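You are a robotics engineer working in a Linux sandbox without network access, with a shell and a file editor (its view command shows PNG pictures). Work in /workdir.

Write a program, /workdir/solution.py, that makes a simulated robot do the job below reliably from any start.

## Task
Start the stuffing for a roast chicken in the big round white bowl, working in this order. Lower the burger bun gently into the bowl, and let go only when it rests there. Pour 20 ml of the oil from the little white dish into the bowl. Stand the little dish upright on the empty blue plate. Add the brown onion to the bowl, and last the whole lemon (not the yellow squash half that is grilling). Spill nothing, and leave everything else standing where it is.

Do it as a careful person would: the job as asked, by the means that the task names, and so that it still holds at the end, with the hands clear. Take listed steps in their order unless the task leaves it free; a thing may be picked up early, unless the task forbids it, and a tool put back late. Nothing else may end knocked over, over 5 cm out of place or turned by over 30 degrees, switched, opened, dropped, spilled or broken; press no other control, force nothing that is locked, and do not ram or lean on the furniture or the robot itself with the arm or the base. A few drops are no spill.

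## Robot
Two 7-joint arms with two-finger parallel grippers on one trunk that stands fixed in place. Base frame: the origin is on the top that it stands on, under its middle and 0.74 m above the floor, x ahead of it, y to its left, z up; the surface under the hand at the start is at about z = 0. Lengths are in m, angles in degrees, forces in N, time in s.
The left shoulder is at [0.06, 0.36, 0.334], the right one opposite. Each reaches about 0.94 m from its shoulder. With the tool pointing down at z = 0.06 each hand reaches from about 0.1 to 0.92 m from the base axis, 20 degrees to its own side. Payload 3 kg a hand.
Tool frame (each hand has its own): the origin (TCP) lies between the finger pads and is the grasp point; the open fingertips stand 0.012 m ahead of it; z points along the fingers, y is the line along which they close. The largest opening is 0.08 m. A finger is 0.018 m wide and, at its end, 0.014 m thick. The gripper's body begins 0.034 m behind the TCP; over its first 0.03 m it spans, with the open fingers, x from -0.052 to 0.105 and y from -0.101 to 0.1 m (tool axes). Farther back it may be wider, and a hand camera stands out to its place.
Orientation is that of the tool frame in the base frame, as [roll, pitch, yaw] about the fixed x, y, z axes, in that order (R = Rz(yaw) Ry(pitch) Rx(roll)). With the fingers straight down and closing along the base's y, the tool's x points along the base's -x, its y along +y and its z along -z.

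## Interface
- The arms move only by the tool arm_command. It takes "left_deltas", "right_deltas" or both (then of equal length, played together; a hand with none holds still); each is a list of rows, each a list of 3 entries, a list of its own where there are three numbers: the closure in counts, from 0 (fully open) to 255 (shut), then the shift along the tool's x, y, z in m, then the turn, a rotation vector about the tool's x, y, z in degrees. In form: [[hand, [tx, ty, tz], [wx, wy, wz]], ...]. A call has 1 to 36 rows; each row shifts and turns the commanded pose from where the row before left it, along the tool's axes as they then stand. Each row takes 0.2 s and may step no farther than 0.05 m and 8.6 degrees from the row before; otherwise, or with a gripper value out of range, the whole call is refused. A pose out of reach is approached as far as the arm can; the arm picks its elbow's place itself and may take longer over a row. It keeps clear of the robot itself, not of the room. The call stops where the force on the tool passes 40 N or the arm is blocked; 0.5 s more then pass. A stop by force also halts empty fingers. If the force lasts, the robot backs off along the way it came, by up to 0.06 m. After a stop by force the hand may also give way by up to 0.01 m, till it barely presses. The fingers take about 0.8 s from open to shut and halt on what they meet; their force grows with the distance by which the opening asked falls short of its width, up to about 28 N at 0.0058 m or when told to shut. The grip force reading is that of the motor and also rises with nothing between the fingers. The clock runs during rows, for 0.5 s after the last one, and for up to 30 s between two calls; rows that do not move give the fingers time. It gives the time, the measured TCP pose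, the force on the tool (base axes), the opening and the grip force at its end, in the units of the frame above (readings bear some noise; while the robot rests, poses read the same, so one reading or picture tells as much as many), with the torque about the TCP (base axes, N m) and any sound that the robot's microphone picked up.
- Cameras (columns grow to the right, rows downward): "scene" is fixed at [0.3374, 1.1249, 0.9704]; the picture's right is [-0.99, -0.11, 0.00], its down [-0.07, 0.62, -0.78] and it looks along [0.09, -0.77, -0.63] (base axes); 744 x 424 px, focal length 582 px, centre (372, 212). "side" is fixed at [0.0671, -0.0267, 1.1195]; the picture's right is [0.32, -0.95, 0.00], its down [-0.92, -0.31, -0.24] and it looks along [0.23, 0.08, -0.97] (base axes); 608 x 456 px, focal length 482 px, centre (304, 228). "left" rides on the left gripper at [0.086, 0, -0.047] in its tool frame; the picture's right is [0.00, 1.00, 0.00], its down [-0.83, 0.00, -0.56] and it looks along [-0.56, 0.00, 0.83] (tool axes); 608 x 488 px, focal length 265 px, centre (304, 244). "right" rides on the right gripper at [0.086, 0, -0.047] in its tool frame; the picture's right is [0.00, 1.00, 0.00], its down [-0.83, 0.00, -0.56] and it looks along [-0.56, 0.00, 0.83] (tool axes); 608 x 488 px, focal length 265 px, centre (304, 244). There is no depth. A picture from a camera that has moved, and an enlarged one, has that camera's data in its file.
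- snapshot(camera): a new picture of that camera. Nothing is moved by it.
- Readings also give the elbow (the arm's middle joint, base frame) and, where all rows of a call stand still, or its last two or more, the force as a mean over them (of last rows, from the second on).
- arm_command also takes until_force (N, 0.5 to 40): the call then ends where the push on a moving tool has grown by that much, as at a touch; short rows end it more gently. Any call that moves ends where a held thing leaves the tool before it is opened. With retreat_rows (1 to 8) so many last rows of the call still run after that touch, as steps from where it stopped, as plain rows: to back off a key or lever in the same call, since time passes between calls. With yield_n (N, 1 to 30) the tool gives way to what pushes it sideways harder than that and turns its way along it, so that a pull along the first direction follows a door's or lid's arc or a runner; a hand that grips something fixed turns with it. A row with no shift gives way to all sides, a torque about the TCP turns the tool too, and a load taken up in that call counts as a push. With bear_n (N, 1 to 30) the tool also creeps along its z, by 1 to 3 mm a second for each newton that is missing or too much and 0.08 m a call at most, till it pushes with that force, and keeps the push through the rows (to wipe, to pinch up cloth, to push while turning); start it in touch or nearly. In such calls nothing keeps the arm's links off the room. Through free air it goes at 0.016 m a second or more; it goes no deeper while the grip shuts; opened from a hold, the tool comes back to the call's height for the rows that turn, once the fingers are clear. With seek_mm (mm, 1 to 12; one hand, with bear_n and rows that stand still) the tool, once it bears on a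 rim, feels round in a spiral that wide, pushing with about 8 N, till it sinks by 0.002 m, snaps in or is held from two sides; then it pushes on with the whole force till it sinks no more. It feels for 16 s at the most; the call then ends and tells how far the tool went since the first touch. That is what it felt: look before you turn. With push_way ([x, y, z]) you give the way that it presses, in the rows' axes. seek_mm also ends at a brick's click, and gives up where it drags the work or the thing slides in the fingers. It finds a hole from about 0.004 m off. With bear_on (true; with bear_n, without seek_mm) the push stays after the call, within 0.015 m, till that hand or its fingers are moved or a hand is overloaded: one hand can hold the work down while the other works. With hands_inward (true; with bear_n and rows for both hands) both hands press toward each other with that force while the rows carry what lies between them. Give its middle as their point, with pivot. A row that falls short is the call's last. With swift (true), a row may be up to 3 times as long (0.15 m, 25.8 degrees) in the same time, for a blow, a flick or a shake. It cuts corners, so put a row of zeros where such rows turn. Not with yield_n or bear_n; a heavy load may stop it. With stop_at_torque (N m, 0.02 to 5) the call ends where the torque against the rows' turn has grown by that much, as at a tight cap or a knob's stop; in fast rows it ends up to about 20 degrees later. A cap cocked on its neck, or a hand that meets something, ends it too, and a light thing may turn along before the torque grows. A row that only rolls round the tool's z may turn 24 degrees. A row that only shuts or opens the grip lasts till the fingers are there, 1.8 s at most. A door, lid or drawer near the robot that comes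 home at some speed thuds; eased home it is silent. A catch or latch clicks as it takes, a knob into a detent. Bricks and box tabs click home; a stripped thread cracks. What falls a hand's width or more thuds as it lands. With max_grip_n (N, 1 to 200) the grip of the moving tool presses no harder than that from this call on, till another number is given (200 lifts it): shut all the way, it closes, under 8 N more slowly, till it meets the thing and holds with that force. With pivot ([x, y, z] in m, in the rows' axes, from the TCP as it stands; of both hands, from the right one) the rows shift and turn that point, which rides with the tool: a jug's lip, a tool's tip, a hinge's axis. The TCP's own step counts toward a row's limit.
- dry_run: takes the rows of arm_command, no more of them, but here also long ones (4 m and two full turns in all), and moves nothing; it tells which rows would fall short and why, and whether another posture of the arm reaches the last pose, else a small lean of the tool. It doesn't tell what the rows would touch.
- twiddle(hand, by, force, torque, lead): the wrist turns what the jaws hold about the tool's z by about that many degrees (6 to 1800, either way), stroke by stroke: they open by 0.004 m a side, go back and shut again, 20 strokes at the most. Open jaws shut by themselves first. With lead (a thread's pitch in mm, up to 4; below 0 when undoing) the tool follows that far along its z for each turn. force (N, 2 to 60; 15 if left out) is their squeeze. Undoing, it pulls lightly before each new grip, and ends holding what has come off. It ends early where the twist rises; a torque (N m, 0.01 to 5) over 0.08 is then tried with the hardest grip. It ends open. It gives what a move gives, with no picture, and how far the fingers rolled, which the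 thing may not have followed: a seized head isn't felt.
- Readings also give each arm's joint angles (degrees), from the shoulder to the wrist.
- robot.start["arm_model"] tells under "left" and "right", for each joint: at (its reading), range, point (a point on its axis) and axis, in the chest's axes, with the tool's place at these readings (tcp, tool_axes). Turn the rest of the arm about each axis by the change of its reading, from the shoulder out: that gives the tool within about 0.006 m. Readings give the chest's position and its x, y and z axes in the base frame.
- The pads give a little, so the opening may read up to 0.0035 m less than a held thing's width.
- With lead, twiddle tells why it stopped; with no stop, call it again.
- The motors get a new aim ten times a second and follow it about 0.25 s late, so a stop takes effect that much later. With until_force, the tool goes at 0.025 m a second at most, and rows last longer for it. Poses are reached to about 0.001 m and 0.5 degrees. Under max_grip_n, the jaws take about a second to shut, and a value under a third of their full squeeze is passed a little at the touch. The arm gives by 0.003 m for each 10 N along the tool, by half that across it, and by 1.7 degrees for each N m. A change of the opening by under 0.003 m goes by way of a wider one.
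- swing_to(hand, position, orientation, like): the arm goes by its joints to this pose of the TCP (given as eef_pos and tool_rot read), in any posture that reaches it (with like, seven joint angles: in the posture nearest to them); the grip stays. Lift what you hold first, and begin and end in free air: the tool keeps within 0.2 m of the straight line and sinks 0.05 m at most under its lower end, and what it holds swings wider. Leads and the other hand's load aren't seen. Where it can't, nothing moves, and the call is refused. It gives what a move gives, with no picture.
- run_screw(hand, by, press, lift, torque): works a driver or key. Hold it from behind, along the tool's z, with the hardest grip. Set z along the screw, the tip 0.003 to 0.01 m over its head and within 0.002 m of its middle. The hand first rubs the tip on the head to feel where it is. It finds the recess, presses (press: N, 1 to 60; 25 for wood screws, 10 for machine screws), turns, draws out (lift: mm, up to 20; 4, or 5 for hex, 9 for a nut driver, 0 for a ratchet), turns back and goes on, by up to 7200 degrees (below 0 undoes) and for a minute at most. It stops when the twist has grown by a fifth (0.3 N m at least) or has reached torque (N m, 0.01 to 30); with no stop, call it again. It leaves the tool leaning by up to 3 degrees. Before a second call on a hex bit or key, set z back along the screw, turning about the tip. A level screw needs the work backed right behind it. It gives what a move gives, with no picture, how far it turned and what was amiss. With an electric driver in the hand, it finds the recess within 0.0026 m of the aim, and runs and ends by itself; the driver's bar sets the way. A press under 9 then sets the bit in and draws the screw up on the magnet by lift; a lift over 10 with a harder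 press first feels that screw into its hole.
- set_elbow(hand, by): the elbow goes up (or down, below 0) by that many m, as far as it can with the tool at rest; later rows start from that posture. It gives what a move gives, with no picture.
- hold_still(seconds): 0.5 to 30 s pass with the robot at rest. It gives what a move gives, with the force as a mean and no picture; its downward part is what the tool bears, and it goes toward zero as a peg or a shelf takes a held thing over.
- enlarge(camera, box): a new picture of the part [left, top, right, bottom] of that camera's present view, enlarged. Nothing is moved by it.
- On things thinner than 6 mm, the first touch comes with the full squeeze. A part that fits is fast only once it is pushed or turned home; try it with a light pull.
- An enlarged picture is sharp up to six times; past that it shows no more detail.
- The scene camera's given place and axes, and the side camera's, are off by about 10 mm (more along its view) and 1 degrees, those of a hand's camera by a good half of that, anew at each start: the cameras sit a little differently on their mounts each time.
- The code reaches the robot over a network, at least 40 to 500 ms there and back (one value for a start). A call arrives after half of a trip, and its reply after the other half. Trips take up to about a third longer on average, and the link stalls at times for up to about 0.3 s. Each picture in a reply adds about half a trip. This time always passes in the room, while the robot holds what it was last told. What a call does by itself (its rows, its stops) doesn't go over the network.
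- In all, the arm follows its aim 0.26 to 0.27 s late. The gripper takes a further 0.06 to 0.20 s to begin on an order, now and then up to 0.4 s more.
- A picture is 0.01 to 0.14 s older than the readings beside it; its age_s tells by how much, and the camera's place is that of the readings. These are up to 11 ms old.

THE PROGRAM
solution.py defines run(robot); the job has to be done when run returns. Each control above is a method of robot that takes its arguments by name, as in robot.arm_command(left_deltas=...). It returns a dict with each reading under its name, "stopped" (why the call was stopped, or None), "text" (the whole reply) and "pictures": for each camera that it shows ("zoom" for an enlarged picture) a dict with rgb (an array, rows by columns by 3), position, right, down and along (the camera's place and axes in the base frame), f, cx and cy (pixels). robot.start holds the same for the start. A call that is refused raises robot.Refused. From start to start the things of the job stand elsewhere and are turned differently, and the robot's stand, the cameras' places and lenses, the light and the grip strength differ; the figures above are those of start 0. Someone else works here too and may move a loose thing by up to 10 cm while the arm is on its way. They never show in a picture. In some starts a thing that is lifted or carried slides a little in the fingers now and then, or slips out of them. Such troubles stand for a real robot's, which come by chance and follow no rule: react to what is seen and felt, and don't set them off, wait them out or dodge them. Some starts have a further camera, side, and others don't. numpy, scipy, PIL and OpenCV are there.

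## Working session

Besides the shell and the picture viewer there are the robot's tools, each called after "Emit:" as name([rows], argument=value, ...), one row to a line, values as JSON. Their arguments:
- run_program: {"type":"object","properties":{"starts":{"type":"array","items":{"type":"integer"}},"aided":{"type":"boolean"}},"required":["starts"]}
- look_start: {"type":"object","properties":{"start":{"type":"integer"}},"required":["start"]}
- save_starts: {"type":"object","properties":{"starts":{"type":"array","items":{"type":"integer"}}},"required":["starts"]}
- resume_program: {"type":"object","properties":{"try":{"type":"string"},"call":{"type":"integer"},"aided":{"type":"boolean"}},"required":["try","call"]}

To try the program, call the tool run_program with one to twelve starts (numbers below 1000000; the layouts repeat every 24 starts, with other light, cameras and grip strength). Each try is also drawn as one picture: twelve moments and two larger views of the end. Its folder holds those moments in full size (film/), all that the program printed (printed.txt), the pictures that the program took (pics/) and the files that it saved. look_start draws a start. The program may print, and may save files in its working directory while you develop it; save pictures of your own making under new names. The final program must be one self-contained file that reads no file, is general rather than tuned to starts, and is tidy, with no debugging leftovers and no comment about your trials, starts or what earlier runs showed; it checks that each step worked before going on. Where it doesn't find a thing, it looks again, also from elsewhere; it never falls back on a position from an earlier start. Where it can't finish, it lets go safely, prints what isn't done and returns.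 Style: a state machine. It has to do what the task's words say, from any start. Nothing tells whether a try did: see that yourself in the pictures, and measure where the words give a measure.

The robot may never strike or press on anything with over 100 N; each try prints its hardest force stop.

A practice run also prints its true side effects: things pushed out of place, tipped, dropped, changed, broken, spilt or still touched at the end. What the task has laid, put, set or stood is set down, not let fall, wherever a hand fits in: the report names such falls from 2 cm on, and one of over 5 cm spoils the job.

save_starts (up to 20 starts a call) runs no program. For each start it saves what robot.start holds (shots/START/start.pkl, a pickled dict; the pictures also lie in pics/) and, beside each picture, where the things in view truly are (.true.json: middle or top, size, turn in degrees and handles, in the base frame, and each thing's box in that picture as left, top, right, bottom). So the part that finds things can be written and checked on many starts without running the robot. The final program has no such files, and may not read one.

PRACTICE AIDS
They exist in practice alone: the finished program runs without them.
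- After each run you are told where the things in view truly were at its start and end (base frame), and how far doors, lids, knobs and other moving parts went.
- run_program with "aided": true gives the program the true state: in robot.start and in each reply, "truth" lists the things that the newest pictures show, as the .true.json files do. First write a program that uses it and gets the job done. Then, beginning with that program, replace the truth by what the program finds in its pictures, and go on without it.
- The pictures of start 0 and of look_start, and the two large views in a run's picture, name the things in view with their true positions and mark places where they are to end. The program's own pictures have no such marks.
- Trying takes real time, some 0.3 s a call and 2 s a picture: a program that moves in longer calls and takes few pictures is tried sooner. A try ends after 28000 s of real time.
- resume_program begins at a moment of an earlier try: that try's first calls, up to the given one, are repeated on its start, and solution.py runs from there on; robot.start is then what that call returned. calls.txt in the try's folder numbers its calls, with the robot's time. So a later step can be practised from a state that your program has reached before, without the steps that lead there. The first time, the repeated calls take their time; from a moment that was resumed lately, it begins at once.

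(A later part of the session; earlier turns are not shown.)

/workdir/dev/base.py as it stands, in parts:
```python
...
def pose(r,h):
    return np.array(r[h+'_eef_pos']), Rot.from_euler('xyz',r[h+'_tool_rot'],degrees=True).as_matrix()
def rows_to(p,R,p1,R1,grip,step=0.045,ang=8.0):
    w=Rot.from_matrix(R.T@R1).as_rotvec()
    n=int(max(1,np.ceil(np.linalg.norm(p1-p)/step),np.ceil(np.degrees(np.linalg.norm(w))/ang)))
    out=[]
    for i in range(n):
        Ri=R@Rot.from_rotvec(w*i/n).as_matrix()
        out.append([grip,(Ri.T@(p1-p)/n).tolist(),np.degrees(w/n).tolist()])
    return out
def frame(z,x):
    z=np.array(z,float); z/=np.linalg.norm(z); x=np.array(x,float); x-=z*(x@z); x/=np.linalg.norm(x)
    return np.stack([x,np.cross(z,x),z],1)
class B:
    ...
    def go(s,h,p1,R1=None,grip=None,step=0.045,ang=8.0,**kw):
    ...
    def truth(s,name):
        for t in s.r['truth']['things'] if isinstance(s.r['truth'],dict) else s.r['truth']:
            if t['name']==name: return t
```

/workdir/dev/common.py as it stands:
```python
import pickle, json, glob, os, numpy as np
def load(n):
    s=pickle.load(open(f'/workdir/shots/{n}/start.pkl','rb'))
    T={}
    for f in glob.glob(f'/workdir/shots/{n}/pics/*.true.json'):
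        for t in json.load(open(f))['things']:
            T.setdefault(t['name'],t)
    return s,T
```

```bash
cd /workdir; cat dev/base.py > solution.py; cat >> solution.py <<'EOF'
def side(az,al,sg=1):
    a=np.radians(az); al=np.radians(al)
    z=np.array([np.cos(a)*np.cos(al),np.sin(a)*np.cos(al),-np.sin(al)])
    return frame(z,sg*np.array([-np.sin(a),np.cos(a),0]))
def run(robot):
    b=B(robot)
    bun=np.array(b.truth('burger bun')['centre']); dish=np.array(b.truth('white oil dish')['centre']); bowl=np.array(b.truth('white vegetable bowl')['centre'])
    b.go('left',[0.40,0.55,0.45])
    R=side(140,0)
    b.go('right',bun-0.14*R[:,2]+[0,0,0.2],side(140,45))
    for i in range(4):
        r=robot.arm_command(right_deltas=[[0,[0,0,0],[0,0,0]]]); print(r['right_eef_pos'],r['right_tool_rot'])
    for i in range(4):
        r=robot.arm_command(right_deltas=[[0,[0,0,0.001],[0,0,0]],[0,[0,0,-0.001],[0,0,0]]]); print(r['right_eef_pos'],r['right_tool_rot'])
    b.r=r
    print(robot.dry_run(right_deltas=rows_to(*pose(r,'right'),bun-0.14*R[:,2],R,0))['text'])
    b.go('right',bun-0.14*R[:,2]+[0,0,0.05],R)
    b.go('right',bun-0.10*R[:,2],R)
    robot.snapshot(camera='right')
    robot.snapshot(camera='scene')
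    b.go('right',bun-0.10*R[:,2]+[0,0,-0.024],R,step=0.01)
    robot.snapshot(camera='right')
    b.go('right',bun-0.075*R[:,2],R,step=0.01)
    robot.snapshot(camera='right')
    b.go('right',bun-0.035*R[:,2],R,step=0.005,until_force=3)
    robot.snapshot(camera='right')
    robot.snapshot(camera='scene')
    robot.snapshot(camera='side')
    print(b.r['text'])
EOF
```

```text
(no output)
```

Emit:
run_program(starts=[5], aided=true)

```text
start 5: the program ran to its end; ended at 24 s after 23 calls; force stops 0; side effects: soda can is still touched; picture: runs/004_start5/film.png
truly, at the start (base frame, m): burger bun middle [0.37, 0.128, 0.138]; white vegetable bowl middle [0.645, -0.255, 0.033], turned 93.0 degrees; white oil dish middle [0.327, -0.384, 0.015], turned -37.0 degrees; blue meat plate middle [0.63, 0.11, 0.013], turned -90.0 degrees; onion middle [0.282, 0.34, 0.039], turned 11.0 degrees; lemon middle [0.356, -0.136, 0.029]; lid middle [0.7, -0.53, 0.282], turned -70.0 degrees; barbecue sauce bottle flip lid middle [0.43, -0.54, 0.2], turned to -0.0 degrees (shut 0.0, open 150.0); yellow squash half middle [0.537, 0.38, 0.209], turned -90.0 degrees; salt shaker middle [0.63, -0.44, 0.044], turned -90.0 degrees; thick chicken breast middle [0.608, 0.485, 0.216]; pepper mill middle [0.72, -0.45, 0.09], turned -90.0 degrees; olive oil bottle middle [0.7, -0.53, 0.144], turned -70.0 degrees; barbecue sauce bottle middle [0.43, -0.54, 0.098], turned -10.0 degrees; dial middle [0.55, -0.53, 0.048], turned to 0.0 degrees (shut 0.0, open 355.0); kitchen timer middle [0.55, -0.53, 0.017], turned -90.0 degrees
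truly, at the end (base frame, m): burger bun middle [0.364, 0.133, 0.138]; white vegetable bowl middle [0.645, -0.255, 0.033], turned 93.0 degrees; white oil dish middle [0.327, -0.384, 0.015], turned -37.0 degrees; blue meat plate middle [0.63, 0.111, 0.013], turned -90.0 degrees; onion middle [0.282, 0.34, 0.039], turned 11.0 degrees; lemon middle [0.356, -0.136, 0.029]; drink can middle [0.364, 0.135, 0.058], turned -88.0 degrees; yellow squash half middle [0.537, 0.38, 0.209], turned -90.0 degrees; chicken strip middle [0.598, 0.608, 0.206]; thick chicken breast middle [0.608, 0.485, 0.216]; cast iron grate middle [0.615, 0.582, 0.193], turned -85.0 degrees; courgette piece middle [0.533, 0.761, 0.21], turned -96.0 degrees; flat chicken breast middle [0.616, 0.691, 0.21]; courgette piece middle [0.589, 0.769, 0.212], turned -82.0 degrees; gas grill middle [0.615, 0.582, 0.103], turned -85.0 degrees; courgette piece middle [0.658, 0.789, 0.21], turned -88.0 degrees
truly, parts that move: barbecue sauce bottle flip lid turns from 0 (shut) to 150 (open) degrees: -0 at the start, -0 to -0 on the way, -0 at the end; dial turns from 0 (shut) to 355 (open) degrees: 0 at the start, 0 to 0 on the way, 0 at the end
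left t 2.9 at [0.4024 0.5483 0.4499] err [ 0.0024 -0.0017 -0.0001] 0.1 F [0.8, 0.6, -0.4] gap 0.0804 J [-6.9, -32.3, -17.3, 131.3, -9.2, 80.0, -20.0]
right t 5.5 at [0.4768 0.0384 0.3376] err [-0.0004  0.0004 -0.0004] 0.3 F [0.0, 0.6, 0.4] gap 0.0802 J [17.6, 13.3, 14.4, 105.0, 39.3, 81.5, -31.1]
[0.4777, 0.0385, 0.3373] [135.2, -0.1, -129.9]
[0.4778, 0.0385, 0.3374] [135.2, 0.0, -129.9]
[0.4777, 0.0385, 0.3374] [135.2, 0.0, -129.9]
[0.4777, 0.0385, 0.3374] [135.2, -0.1, -129.9]
[0.4776, 0.0376, 0.3374] [135.2, -0.1, -129.9]
[0.4775, 0.0376, 0.3384] [135.2, -0.1, -129.9]
[0.4764, 0.0378, 0.3381] [135.2, -0.1, -129.9]
[0.4775, 0.0374, 0.3384] [135.2, 0.0, -129.9]
every row is in reach
right t 15.6 at [0.4759 0.0388 0.1882] err [-0.0013  0.0008  0.0002] 0.52 F [0.0, 1.0, 0.5] gap 0.0802 J [7.7, 45.8, 18.2, 97.3, 59.6, 99.0, -50.7]
right t 16.8 at [0.4473 0.0636 0.1375] err [ 0.0007 -0.0001 -0.0005] 0.33 F [0.0, 0.3, -0.3] gap 0.0802 J [10.6, 49.8, 18.8, 98.6, 59.8, 93.4, -54.3]
right t 18.7 at [0.446  0.0639 0.1166] err [-0.0006  0.0002  0.0026] 1.0 F [-4.1, -1.3, 9.4] gap 0.0802 J [11.1, 52.1, 18.4, 97.5, 59.0, 92.2, -55.4]
right t 20.4 at [0.4275 0.079  0.1348] err [ 0.     -0.0008 -0.0032] 0.95 F [-0.2, -0.1, -0.6] gap 0.0802 J [11.3, 50.0, 20.3, 100.1, 60.9, 92.0, -55.2]
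right t 23.2 at [0.3988 0.1059 0.1391] err [0.002  0.0004 0.0011] 0.35 F [1.7, 0.5, 0.4] gap 0.0801 J [14.3, 47.7, 21.1, 103.7, 64.3, 88.4, -56.0]
t: 23.2
left_eef_pos: [0.4027, 0.5477, 0.4494]
left_tool_rot: [180.0, 0.0, -180.0]
left_wrist_force: [-0.2, 0.6, 0.2]
left_wrist_torque: [0.0, -0.02, -0.01]
left_finger_gap: 0.0804
left_gripper_force: 0.0
left_joint angles: [-6.9, -32.3, -17.2, 131.3, -9.2, 80.0, -19.9]
left_elbow: [-0.045, 0.3713, 0.6427]
right_eef_pos: [0.3988, 0.1059, 0.1391]
right_tool_rot: [89.8, -0.2, -130.2]
right_wrist_force: [1.7, 0.5, 0.4]
right_wrist_torque: [-0.02, -0.04, -0.01]
right_finger_gap: 0.0801
right_gripper_force: 0.1
right_joint angles: [14.3, 47.7, 21.1, 103.7, 64.3, 88.4, -56.0]
right_elbow: [0.3299, -0.2584, 0.4904]
right joints allow a turn about the tool's z of: [170.0, -190.0]
chest position: [0.0001, -0.0001, 0.334]
chest axes: [[1.0, 0.0, 0.0], [0.0, 1.0, 0.0], [0.0, 0.0, 1.0]]
```

```bash
cd /workdir; d=$(ls -d runs/* | tail -1); cat $d/printed.txt | head -30; ls $d/pics
```

```text
left t 2.9 at [0.4024 0.5483 0.4499] err [ 0.0024 -0.0017 -0.0001] 0.1 F [0.8, 0.6, -0.4] gap 0.0804 J [-6.9, -32.3, -17.3, 131.3, -9.2, 80.0, -20.0]
right t 5.5 at [0.4768 0.0384 0.3376] err [-0.0004  0.0004 -0.0004] 0.3 F [0.0, 0.6, 0.4] gap 0.0802 J [17.6, 13.3, 14.4, 105.0, 39.3, 81.5, -31.1]
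[0.4777, 0.0385, 0.3373] [135.2, -0.1, -129.9]
[0.4778, 0.0385, 0.3374] [135.2, 0.0, -129.9]
[0.4777, 0.0385, 0.3374] [135.2, 0.0, -129.9]
[0.4777, 0.0385, 0.3374] [135.2, -0.1, -129.9]
[0.4776, 0.0376, 0.3374] [135.2, -0.1, -129.9]
[0.4775, 0.0376, 0.3384] [135.2, -0.1, -129.9]
[0.4764, 0.0378, 0.3381] [135.2, -0.1, -129.9]
[0.4775, 0.0374, 0.3384] [135.2, 0.0, -129.9]
every row is in reach
right t 15.6 at [0.4759 0.0388 0.1882] err [-0.0013  0.0008  0.0002] 0.52 F [0.0, 1.0, 0.5] gap 0.0802 J [7.7, 45.8, 18.2, 97.3, 59.6, 99.0, -50.7]
right t 16.8 at [0.4473 0.0636 0.1375] err [ 0.0007 -0.0001 -0.0005] 0.33 F [0.0, 0.3, -0.3] gap 0.0802 J [10.6, 49.8, 18.8, 98.6, 59.8, 93.4, -54.3]
right t 18.7 at [0.446  0.0639 0.1166] err [-0.0006  0.0002  0.0026] 1.0 F [-4.1, -1.3, 9.4] gap 0.0802 J [11.1, 52.1, 18.4, 97.5, 59.0, 92.2, -55.4]
right t 20.4 at [0.4275 0.079  0.1348] err [ 0.     -0.0008 -0.0032] 0.95 F [-0.2, -0.1, -0.6] gap 0.0802 J [11.3, 50.0, 20.3, 100.1, 60.9, 92.0, -55.2]
right t 23.2 at [0.3988 0.1059 0.1391] err [0.002  0.0004 0.0011] 0.35 F [1.7, 0.5, 0.4] gap 0.0801 J [14.3, 47.7, 21.1, 103.7, 64.3, 88.4, -56.0]
t: 23.2
left_eef_pos: [0.4027, 0.5477, 0.4494]
left_tool_rot: [180.0, 0.0, -180.0]
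left_wrist_force: [-0.2, 0.6, 0.2]
left_wrist_torque: [0.0, -0.02, -0.01]
left_finger_gap: 0.0804
left_gripper_force: 0.0
left_joint angles: [-6.9, -32.3, -17.2, 131.3, -9.2, 80.0, -19.9]
left_elbow: [-0.045, 0.3713, 0.6427]
right_eef_pos: [0.3988, 0.1059, 0.1391]
right_tool_rot: [89.8, -0.2, -130.2]
right_wrist_force: [1.7, 0.5, 0.4]
right_wrist_torque: [-0.02, -0.04, -0.01]
right_finger_gap: 0.0801
000_left.json
000_left.png
000_right.json
000_right.png
000_scene.json
000_scene.png
000_side.json
000_side.png
017_right.json
017_right.png
018_scene.json
018_scene.png
020_right.json
020_right.png
022_right.json
022_right.png
025_right.json
025_right.png
026_scene.json
026_scene.png
027_side.json
027_side.png
```

```bash
cd /workdir; cat > dev/tile.py <<'EOF'
import sys
from PIL import Image, ImageDraw
out=sys.argv[1]; cols=int(sys.argv[2]); sc=float(sys.argv[3]); fs=sys.argv[4:]
ims=[Image.open(f).convert('RGB') for f in fs]
ims=[i.resize((int(i.width*sc),int(i.height*sc)),Image.LANCZOS) for i in ims]
w=max(i.width for i in ims); h=max(i.height for i in ims)
W=Image.new('RGB',(w*cols,h*((len(ims)+cols-1)//cols)))
for k,(i,f) in enumerate(zip(ims,fs)):
    ImageDraw.Draw(i).text((3,3),'/'.join(f.split('/')[-3::2]),fill=(255,0,0)); W.paste(i,((k%cols)*w,(k//cols)*h))
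W.save(out)
EOF
d=runs/004_start5/pics; python3 dev/tile.py dev/v.png 3 1 $d/017_right.png $d/020_right.png $d/022_right.png $d/025_right.png $d/026_scene.png $d/027_side.png
```

```text
(no output)
```

View /workdir/dev/v.png

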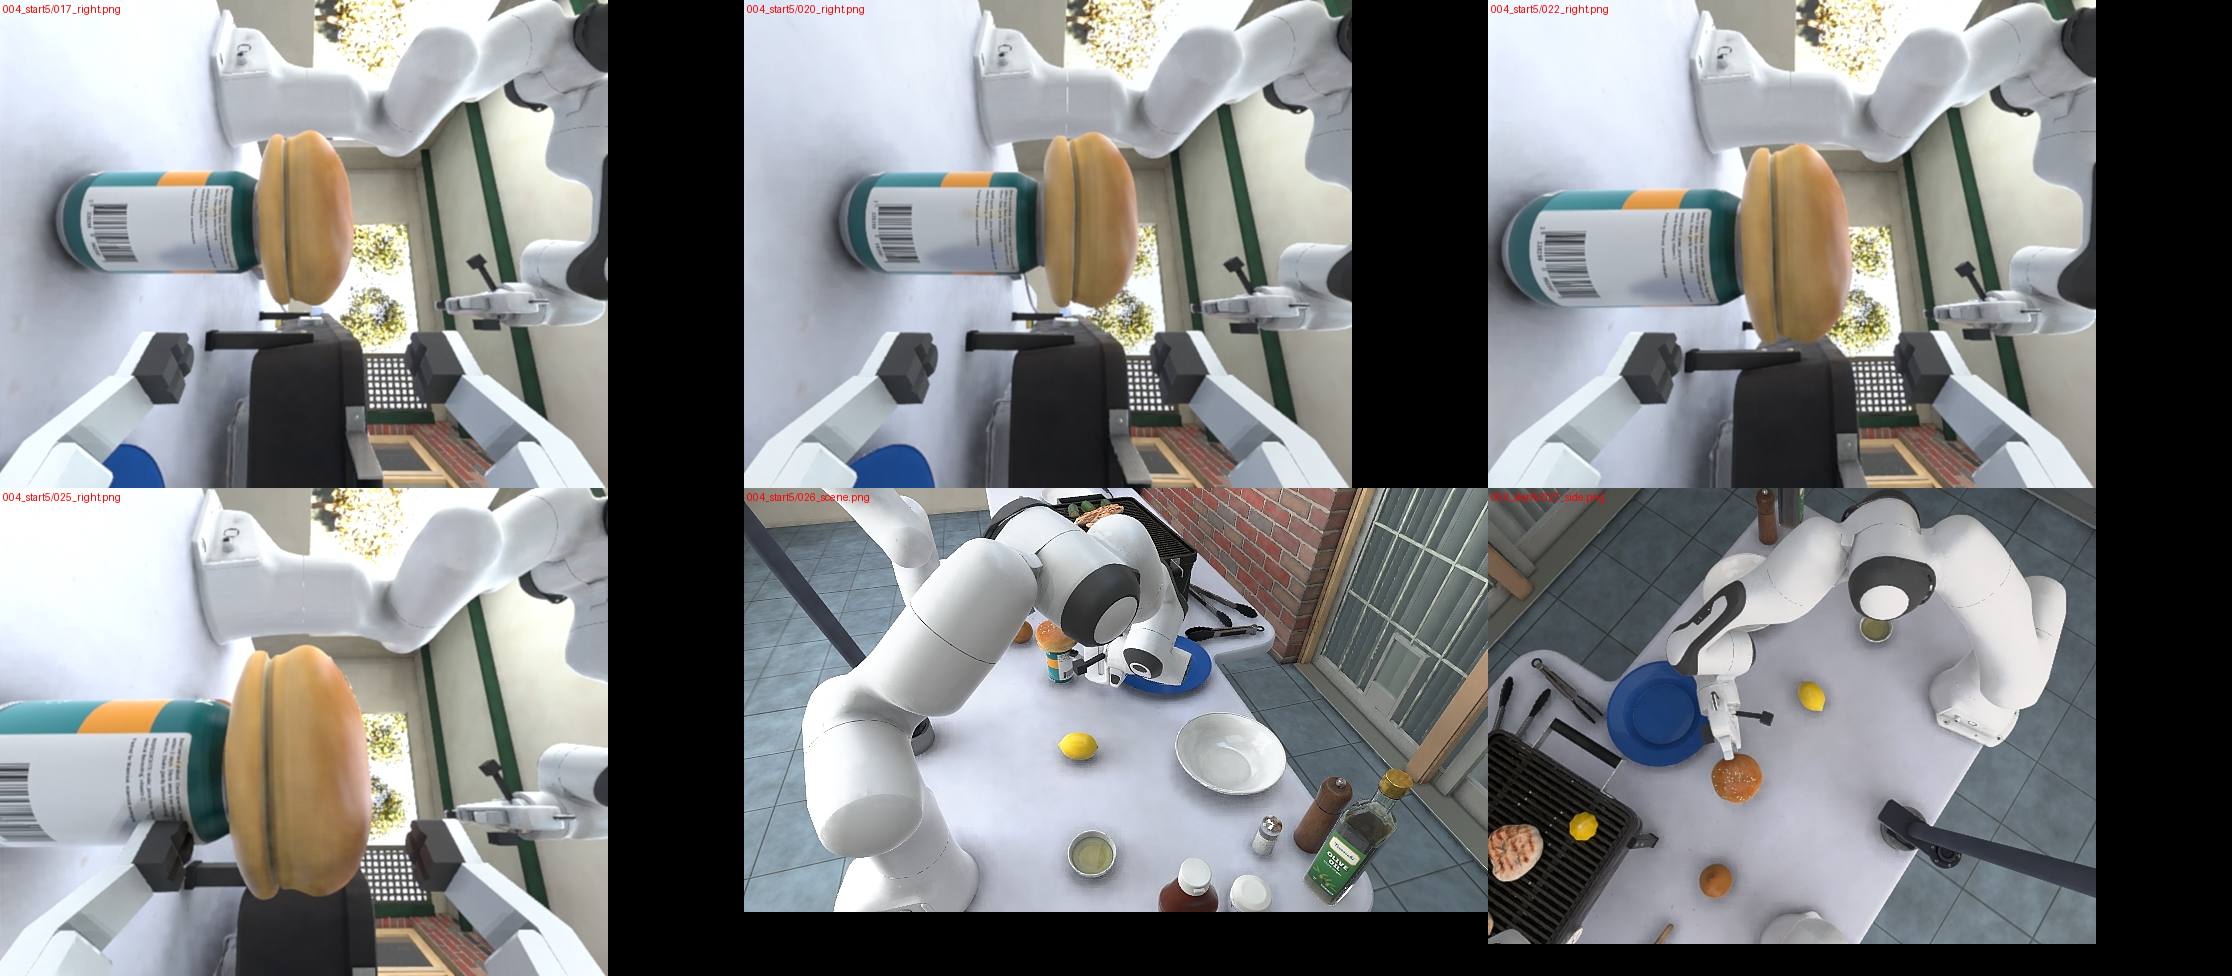

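```bash
cd /workdir/dev; cat >> common.py <<'EOF'
import cv2
def pic(path):
    c=json.load(open(path[:-4]+'.json')); c={k:(np.array(v) if isinstance(v,list) else v) for k,v in c.items()}
    c['rgb']=cv2.imread(path)[:,:,::-1].copy(); return c
def rays(c,uv):
    uv=np.atleast_2d(uv).astype(float)
    d=c['along']+np.outer((uv[:,0]-c['cx'])/c['f'],c['right'])+np.outer((uv[:,1]-c['cy'])/c['f'],c['down'])
    return d/np.linalg.norm(d,axis=1)[:,None]
def proj(c,P):
    d=np.atleast_2d(P)-c['position']; z=d@c['along']
    return np.stack([c['cx']+c['f']*(d@c['right'])/z,c['cy']+c['f']*(d@c['down'])/z],1)
def rectify(c,o,u,v,ur,vr,s=4000):
    U,V=np.meshgrid(np.arange(ur[0],ur[1],1/s),np.arange(vr[1],vr[0],-1/s))
    P=np.array(o)+U[...,None]*np.array(u)+V[...,None]*np.array(v)
    q=proj(c,P.reshape(-1,3)).reshape(U.shape+(2,)).astype(np.float32)
    im=cv2.remap(c['rgb'],q[...,0]-.5,q[...,1]-.5,cv2.INTER_CUBIC)
    for a in np.arange(np.ceil(ur[0]*100),ur[1]*100):
        x=int((a/100-ur[0])*s); cv2.line(im,(x,0),(x,im.shape[0]),(255,0,0) if a%5==0 else (120,120,255),1); cv2.putText(im,'%d'%a,(x+2,10),0,0.35,(255,0,0))
    for a in np.arange(np.ceil(vr[0]*100),vr[1]*100):
        y=int((vr[1]-a/100)*s); cv2.line(im,(0,y),(im.shape[1],y),(255,0,0) if a%5==0 else (120,120,255),1); cv2.putText(im,'%d'%a,(2,y-2),0,0.35,(255,0,0))
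    return im
def save(n,im): cv2.imwrite(n,np.ascontiguousarray(im[:,:,::-1]))
EOF
python3 -c "
from common import *
ims=[]
for n in ('017','020'):
    c=pic(f'../runs/004_start5/pics/{n}_right.png'); o=np.array([0.37,0.128,0]); d=o-c['position']; d[2]=0; print(c['position'],np.linalg.norm(d)); d/=np.linalg.norm(d)
    ims.append(rectify(c,o,np.cross(d,[0,0,1]),[0,0,1],(-0.07,0.07),(0.08,0.18),5000))
save('v.png',np.hstack(ims))
"
```

```text
[ 0.4283 -0.0325  0.1383] 0.17076047552053725
[ 0.4268 -0.0321  0.1179] 0.16987716150206889
```

View /workdir/dev/v.png

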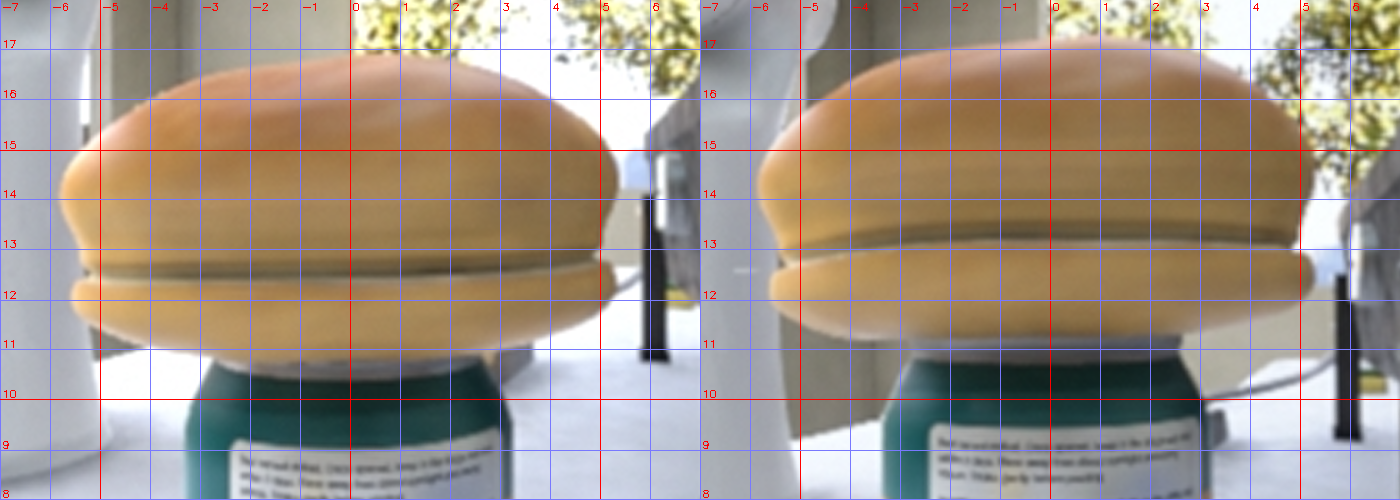

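```bash
cd /workdir; cat > dev/base.py <<'EOF'
import numpy as np, pickle
from scipy.spatial.transform import Rotation as Rot
def pose(r,h):
    return np.array(r[h+'_eef_pos']), Rot.from_euler('xyz',r[h+'_tool_rot'],degrees=True).as_matrix()
def rows_to(p,R,p1,R1,grip,step=0.045,ang=8.0):
    w=Rot.from_matrix(R.T@R1).as_rotvec()
    n=int(max(1,np.ceil(np.linalg.norm(p1-p)/step),np.ceil(np.degrees(np.linalg.norm(w))/ang)))
    out=[]
    for i in range(n):
        Ri=R@Rot.from_rotvec(w*i/n).as_matrix()
        out.append([grip,(Ri.T@(p1-p)/n).tolist(),np.degrees(w/n).tolist()])
    return out
def frame(z,x):
    z=np.array(z,float); z/=np.linalg.norm(z); x=np.array(x,float); x-=z*(x@z); x/=np.linalg.norm(x)
    return np.stack([x,np.cross(z,x),z],1)
def side(az,al,sg=1):
    a=np.radians(az); al=np.radians(al)
    z=np.array([np.cos(a)*np.cos(al),np.sin(a)*np.cos(al),-np.sin(al)])
    return frame(z,sg*np.array([-np.sin(a),np.cos(a),0]))
def hd(az): return np.array([np.cos(np.radians(az)),np.sin(np.radians(az)),0])
Z=np.array([0,0,1.])
def cnt(g): return int(round(255*(1-g/0.08)))
class B:
    def __init__(s,robot):
        s.robot=robot; s.r=robot.start; s.g={h:(cnt(min(0.08,s.r[h+'_finger_gap'])) if s.r[h+'_gripper_force']<2 else 255) for h in ('left','right')}; s.cmd={h:pose(s.r,h) for h in s.g}; s.T={}; s.note(s.r)
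    def note(s,r):
        for t in r.get('truth',[]): s.T[t['name']]=t
    def go(s,h,p1=None,R1=None,grip=None,step=0.045,ang=8.0,**kw):
        p,R=s.cmd[h]
        if R1 is None: R1=R
        if p1 is None: p1=p
        p1=np.array(p1,float)
        if grip is not None: s.g[h]=grip
        rows=rows_to(p,R,p1,R1,s.g[h],step,ang); s.cmd[h]=(p1,R1)
        for i in range(0,len(rows),36):
            s.r=s.robot.arm_command(**{h+'_deltas':rows[i:i+36]},**kw)
            if s.r['stopped']: print('STOP',s.r['stopped']); s.cmd[h]=pose(s.r,h); break
        q,Q=pose(s.r,h)
        extra={k:v for k,v in s.r.items() if not k.startswith(('left_','right_','chest','right j','left j')) and k not in('t','text','stopped','truth','pictures')}
        print(h,'t',s.r['t'],'at',q,'err',np.round(q-p1,4),round(np.degrees(Rot.from_matrix(Q.T@R1).magnitude()),2),'F',s.r[h+'_wrist_force'],'gap',s.r[h+'_finger_gap'],s.r[h+'_gripper_force'],'J',np.round(s.r[h+'_joint angles']).astype(int),extra or '')
        return s.r
    def snap(s,c,*names):
        r=s.robot.snapshot(camera=c); s.note(r)
        for n in names: print('   ',[t for t in r['truth'] if t['name']==n])
        return r['pictures'][c]
    def weigh(s,h,sec=10):
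        s.r=s.robot.hold_still(seconds=sec); print('   mean',s.r[h+'_mean force'],'tq',s.r[h+'_wrist_torque']); return s.r[h+'_mean force']
    def zoom(s,c,P,half):
        k=s.robot.start['pictures'][c]; d=np.array(P)-k['position']; z=d@k['along']; u=k['cx']+k['f']*(d@k['right'])/z; v=k['cy']+k['f']*(d@k['down'])/z; w=k['f']*half/z; H,W=k['rgb'].shape[:2]
        r=s.robot.enlarge(camera=c,box=[int(max(0,u-w)),int(max(0,v-w*.7)),int(min(W,u+w)),int(min(H,v+w*.7))]); s.note(r)
    def truth(s,name): return s.T[name]
    def at(s,name): return np.array(s.T[name]['centre'])
EOF
cat dev/base.py > solution.py; cat >> solution.py <<'EOF'
def run(robot):
    b=B(robot); N='burger bun'
    bun=b.at(N); bowl=b.at('white vegetable bowl')
    b.go('left',[0.40,0.55,0.45])
    az=130; al=12
    R=side(az,al); G=np.r_[bun[:2],0.141]-0.041*hd(az)
    b.go('right',G-0.08*hd(az)+0.2*Z,side(az,45))
    b.go('right',G-0.05*hd(az)+0.05*Z,R)
    b.go('right',G-0.04*hd(az),R,grip=cnt(0.068))
    b.go('right',G,R,step=0.005)
    b.snap('right',N)
    b.go('right',grip=255,max_grip_n=15)
    b.snap('right',N)
    b.go('right',G+0.02*Z,R,step=0.004)
    b.snap('right',N); b.weigh('right')
    b.go('right',G+0.08*Z-0.03*hd(az),R,step=0.015)
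    az=30; R=side(az,50)
    P=np.r_[bowl[:2],0]-0.055*hd(az)
    b.go('right',P+0.22*Z,R,step=0.025,ang=5)
    b.snap('right',N); b.weigh('right')
    b.go('right',P+0.12*Z,R,step=0.02)
    b.go('right',P+0.06*Z,R,step=0.002,until_force=2)
    b.snap('right',N); b.weigh('right',3); b.zoom('scene',bowl,0.2)
    b.go('right',grip=cnt(0.06))
    b.snap('right',N); b.zoom('scene',bowl,0.2)
    b.go('right',grip=cnt(0.07))
    b.snap('right',N); b.zoom('scene',bowl,0.2)
    b.go('right',b.cmd['right'][0]-0.04*R[:,2],R,step=0.002)
    b.snap('right',N); b.zoom('scene',bowl,0.2)
    b.go('right',b.cmd['right'][0]+0.15*Z,R)
    b.snap('right',N)
EOF
```

```text
(no output)
```

Emit:
run_program(starts=[10], aided=true)

```text
start 10: the program ran to its end; ended at 70 s after 31 calls; force stops 0; side effects: none; picture: runs/005_start10/film.png
truly, at the start (base frame, m): burger bun middle [0.37, 0.228, 0.138]; white vegetable bowl middle [0.549, -0.077, 0.033], turned -13.0 degrees; white oil dish middle [0.247, -0.287, 0.015], turned 79.0 degrees; blue meat plate middle [0.63, 0.21, 0.013], turned -90.0 degrees; onion middle [0.31, 0.332, 0.039], turned -94.0 degrees; lemon middle [0.272, -0.099, 0.029]; yellow squash half middle [0.537, 0.48, 0.209], turned -90.0 degrees; drink can middle [0.37, 0.23, 0.058], turned -90.0 degrees; lid middle [0.7, -0.43, 0.282], turned -70.0 degrees; thick chicken breast middle [0.608, 0.585, 0.216]; pepper mill middle [0.72, -0.35, 0.09], turned -90.0 degrees; barbecue sauce bottle flip lid middle [0.43, -0.44, 0.2], turned to -0.0 degrees (shut 0.0, open 150.0); salt shaker middle [0.63, -0.34, 0.044], turned -90.0 degrees; olive oil bottle middle [0.7, -0.43, 0.144], turned -70.0 degrees; cast iron grate middle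 [0.615, 0.682, 0.193], turned -85.0 degrees; dial middle [0.55, -0.43, 0.048], turned to 0.0 degrees (shut 0.0, open 355.0)
truly, at the end (base frame, m): burger bun middle [0.498, -0.105, 0.033]; white vegetable bowl middle [0.519, -0.091, 0.033], turned -11.0 degrees; white oil dish middle [0.247, -0.287, 0.015], turned 79.0 degrees; blue meat plate middle [0.63, 0.21, 0.013], turned -90.0 degrees; onion middle [0.31, 0.332, 0.039], turned -94.0 degrees; lemon middle [0.272, -0.099, 0.029]; yellow squash half middle [0.537, 0.48, 0.209], turned -90.0 degrees; thick chicken breast middle [0.608, 0.585, 0.216]; barbecue sauce bottle flip lid middle [0.43, -0.44, 0.2], turned to -0.0 degrees (shut 0.0, open 150.0); salt shaker middle [0.63, -0.34, 0.044], turned -90.0 degrees; barbecue sauce bottle middle [0.43, -0.44, 0.098], turned -10.0 degrees; cast iron grate middle [0.615, 0.682, 0.193], turned -85.0 degrees; pepper mill middle [0.72, -0.35, 0.09], turned -90.0 degrees; dial middle [0.55, -0.43, 0.048], turned to 0.0 degrees (shut 0.0, open 355.0); lid middle [0.7, -0.43, 0.282], turned -70.0 degrees; kitchen timer middle [0.55, -0.43, 0.017], turned -90.0 degrees
truly, parts that move: barbecue sauce bottle flip lid turns from 0 (shut) to 150 (open) degrees: -0 at the start, -0 to -0 on the way, -0 at the end; dial turns from 0 (shut) to 355 (open) degrees: 0 at the start, 0 to 0 on the way, 0 at the end
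-0.0016] 0.42 F [-1.3, 1.2, -1.0] gap 0.0057 16.0 J [ 42   5  -8 130 163  -6 -70] 
    [{'name': 'burger bun', 'centre': [0.524, -0.092, 0.186], 'corners': [[0.568, -0.116, 0.172], [0.523, -0.043, 0.169], [0.476, -0.073, 0.191], [0.517, -0.144, 0.197]], 'top_z': 0.228}]
   mean [0.05, 0.02, -0.69] tq [-0.03, 0.0, 0.02]
right t 46.9 at [ 0.5014 -0.1049  0.1195] err [ 0.     -0.0004 -0.0005] 0.33 F [-0.5, 0.2, -1.0] gap 0.0057 16.2 J [ 55  18 -22 132 165   8 -68] 
STOP stopped in row 30 (right hand): the force on the tool changed by as much as was asked; the commanded pose now lies on the row's line, as far along as the tool got
right t 53.9 at [ 0.5001 -0.1049  0.0628] err [-0.0013 -0.0004  0.0028] 0.33 F [0.0, 0.5, 0.4] gap 0.0057 15.9 J [ 71  29 -34 132 159  18 -52] {'stopped in row 30 (right hand)': "the force on the tool changed by as much as was asked; the commanded pose now lies on the row's line, as far along as the tool got"}
    [{'name': 'burger bun', 'centre': [0.529, -0.089, 0.041], 'corners': [[0.578, -0.103, 0.036], [0.542, -0.039, 0.033], [0.48, -0.072, 0.041], [0.521, -0.142, 0.038]], 'top_z': 0.072}]
   mean [-0.33, -0.27, 0.25] tq [0.01, -0.01, -0.01]
right t 59.4 at [ 0.5013 -0.1047  0.0635] err [0.0012 0.0002 0.0007] 0.14 F [1.4, 0.7, 3.0] gap 0.0593 0.0 J [ 70  29 -34 132 159  18 -52] 
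    [{'name': 'burger bun', 'centre': [0.52, -0.093, 0.043], 'corners': [[0.57, -0.091, 0.052], [0.512, -0.04, 0.048], [0.467, -0.088, 0.046], [0.527, -0.146, 0.05]], 'top_z': 0.072}]
right t 61.0 at [ 0.5014 -0.1047  0.063 ] err [0.0013 0.0002 0.0002] 0.25 F [1.2, 1.3, 1.7] gap 0.0696 0.1 J [ 70  29 -34 132 158  18 -52] 
    [{'name': 'burger bun', 'centre': [0.516, -0.095, 0.044], 'corners': [[0.565, -0.089, 0.054], [0.507, -0.042, 0.05], [0.464, -0.09, 0.043], [0.523, -0.148, 0.049]], 'top_z': 0.074}]
right t 66.3 at [ 0.4786 -0.1178  0.0928] err [ 0.0008 -0.     -0.0006] 0.33 F [0.6, 0.3, -0.5] gap 0.0701 0.3 J [ 76  22 -40 138 161  16 -56] 
    [{'name': 'burger bun', 'centre': [0.498, -0.105, 0.033], 'corners': [[0.549, -0.102, 0.038], [0.49, -0.053, 0.039], [0.446, -0.101, 0.039], [0.506, -0.157, 0.041]], 'top_z': 0.061}]
right t 69.6 at [ 0.4775 -0.1185  0.2419] err [-0.0003 -0.0007 -0.0015] 0.32 F [0.1, -0.3, -1.0] gap 0.0701 0.0 J [140  34 -99 149 105  21  13] 
    [{'name': 'burger bun', 'centre': [0.498, -0.105, 0.033], 'corners': [[0.549, -0.102, 0.038], [0.49, -0.053, 0.039], [0.446, -0.101, 0.039], [0.506, -0.157, 0.041]], 'top_z': 0.061}]
```

```bash
cd /workdir; d=runs/005_start10; head -18 $d/printed.txt | cut -c1-230; python3 dev/tile.py dev/v.png 4 0.7 $(ls $d/pics/*.png | grep -v 000_)
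```

```text
left t 2.5 at [0.3984 0.5505 0.4501] err [-0.0016  0.0005  0.0001] 0.1 F [0.8, 0.9, 0.2] gap 0.08 0.1 J [ -8 -33 -17 132  -9  80 -21] 
right t 4.8 at [0.4459 0.1352 0.3394] err [-0.0019 -0.0001 -0.0016] 0.25 F [0.0, -0.2, 0.5] gap 0.0801 0.0 J [ 24  15  19 105  44  67 -18] 
right t 6.5 at [0.4275 0.159  0.1921] err [-0.001   0.0007  0.0011] 0.14 F [0.2, -1.0, 0.8] gap 0.0801 0.0 J [ 16  38  24 106  70  72 -48] 
right t 7.6 at [0.4216 0.1664 0.1407] err [-0.0005  0.0004 -0.0003] 0.14 F [-0.2, -0.5, -0.1] gap 0.0681 0.1 J [ 18  44  24 103  69  70 -51] 
right t 9.9 at [0.3965 0.1959 0.1403] err [ 0.0001 -0.0007 -0.0007] 0.14 F [0.1, 0.9, 0.1] gap 0.0681 0.1 J [ 20  45  26 103  71  66 -51] 
    [{'name': 'burger bun', 'centre': [0.37, 0.228, 0.138], 'corners': [[0.421, 0.243, 0.146], [0.349, 0.276, 0.143], [0.319, 0.213, 0.144], [0.374, 0.176, 0.143]], 'top_z': 0.168}]
right t 13.8 at [0.3967 0.1961 0.1403] err [ 0.0003 -0.0005 -0.0007] 0.14 F [0.0, 0.7, 0.3] gap 0.0088 9.8 J [ 20  45  26 103  71  66 -51] 
    [{'name': 'burger bun', 'centre': [0.371, 0.227, 0.138], 'corners': [[0.423, 0.242, 0.144], [0.351, 0.274, 0.147], [0.32, 0.212, 0.145], [0.391, 0.178, 0.144]], 'top_z': 0.167}]
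right t 16.3 at [0.3963 0.1965 0.1603] err [-0.0001 -0.0001 -0.0007] 0.17 F [0.7, 0.3, -0.8] gap 0.0061 16.6 J [ 21  42  25 104  72  67 -50] 
    [{'name': 'burger bun', 'centre': [0.372, 0.227, 0.15], 'corners': [[0.422, 0.242, 0.138], [0.352, 0.274, 0.147], [0.32, 0.213, 0.15], [0.39, 0.179, 0.164]], 'top_z': 0.177}]
   mean [-0.03, 0.0, -0.88] tq [0.01, -0.05, 0.0]
right t 28.9 at [0.4149 0.1729 0.2199] err [-0.0007 -0.0007 -0.0011] 0.3 F [-0.3, 0.1, -0.8] gap 0.006 16.1 J [ 18  35  25 106  71  72 -46] 
right t 34.2 at [ 0.5005 -0.1041  0.2184] err [-0.0009  0.0004 -0.0016] 0.42 F [-1.3, 1.2, -1.0] gap 0.0057 16.0 J [ 42   5  -8 130 163  -6 -70] 
    [{'name': 'burger bun', 'centre': [0.524, -0.092, 0.186], 'corners': [[0.568, -0.116, 0.172], [0.523, -0.043, 0.169], [0.476, -0.073, 0.191], [0.517, -0.144, 0.197]], 'top_z': 0.228}]
   mean [0.05, 0.02, -0.69] tq [-0.03, 0.0, 0.02]
right t 46.9 at [ 0.5014 -0.1049  0.1195] err [ 0.     -0.0004 -0.0005] 0.33 F [-0.5, 0.2, -1.0] gap 0.0057 16.2 J [ 55  18 -22 132 165   8 -68] 
STOP stopped in row 30 (right hand): the force on the tool changed by as much as was asked; the commanded pose now lies on the row's line, as far along as the tool got
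right t 53.9 at [ 0.5001 -0.1049  0.0628] err [-0.0013 -0.0004  0.0028] 0.33 F [0.0, 0.5, 0.4] gap 0.0057 15.9 J [ 71  29 -34 132 159  18 -52] {'stopped in row 30 (right hand)': "the force on the tool changed by as much as was ask
```

View /workdir/dev/v.png

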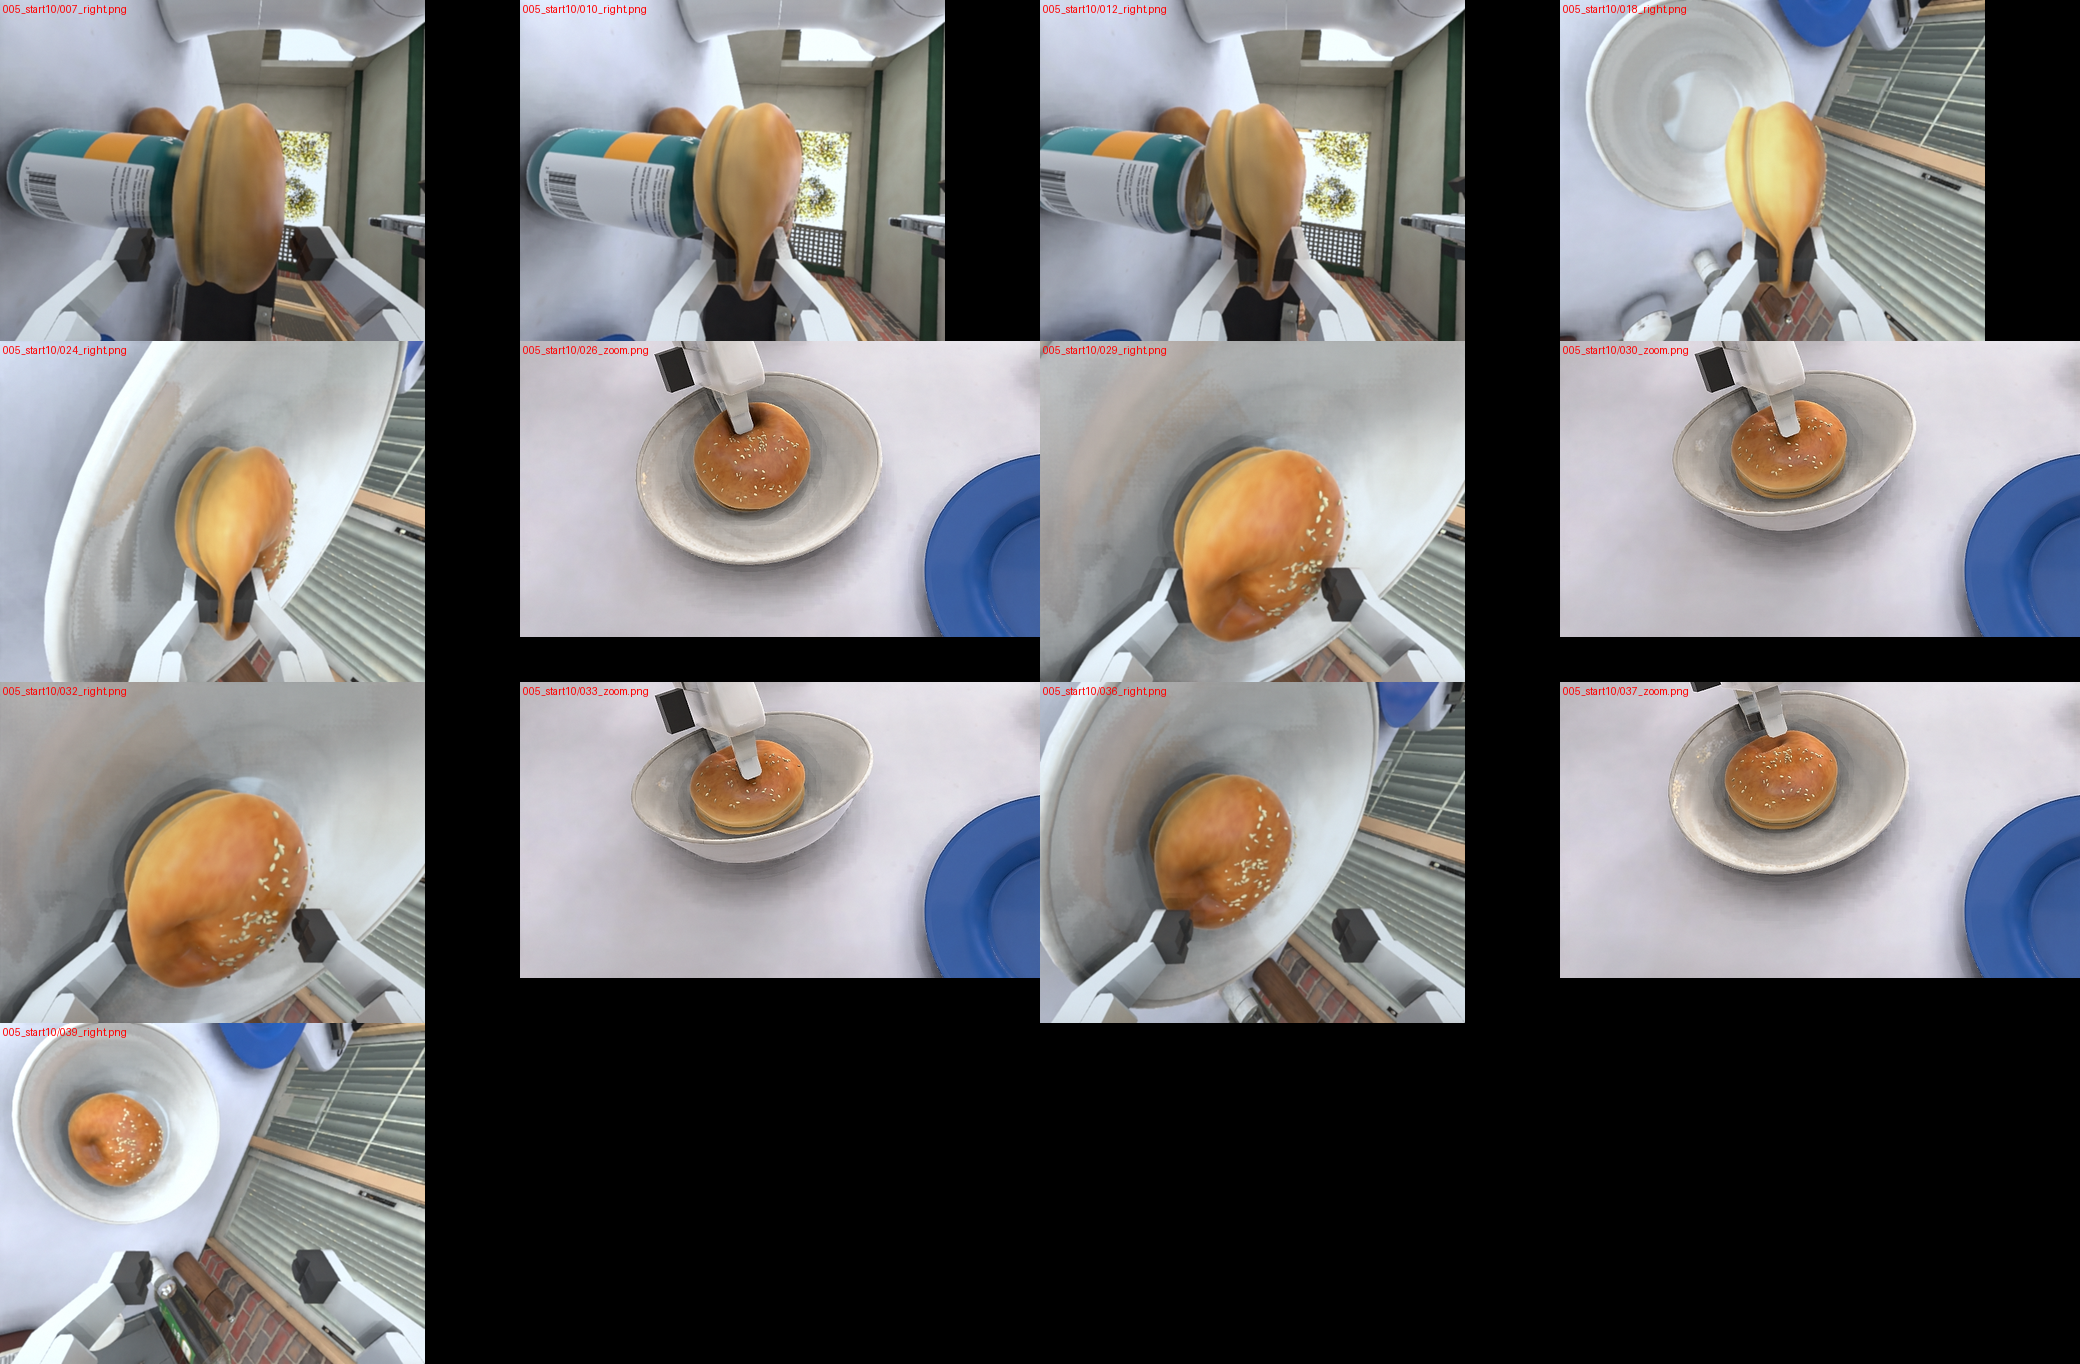

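```bash
cd /workdir; cat dev/base.py > solution.py; cat >> solution.py <<'EOF'
def run(robot):
    b=B(robot); N='burger bun'
    bun=b.at(N); bowl=b.at('white vegetable bowl')
    az=130; al=12
    R=side(az,al); G=np.r_[bun[:2],0.141]-0.041*hd(az)
    def c(): 
        b.snap('right'); t=b.T[N]; k=np.array(t['corners']); n=np.linalg.svd(k-k.mean(0))[2][2]; n*=np.sign(n[2]); p,Q=pose(b.r,'right')
        print('    bun',t['centre'],t['top_z'],'in tool',(Q.T@(np.array(t['centre'])-p)).round(3),'n',n.round(2))
    b.cmd['right']=(G,R)
    for F in (2,3.5,5,8):
        b.go('right',grip=255,max_grip_n=F); c()
        b.weigh('right',3); print(b.r['right_finger_gap'])
        b.go('right',G+0.04*Z,R,step=0.006); c()
        b.weigh('right',10); print(b.r['right_finger_gap']); c()
        b.go('right',G,R,step=0.006); c()
    b.go('right',grip=cnt(0.068)); c()
    b.go('right',G-0.04*hd(az),R,step=0.005); c()
    b.weigh('right',30); c()
EOF
```

```text
(no output)
```

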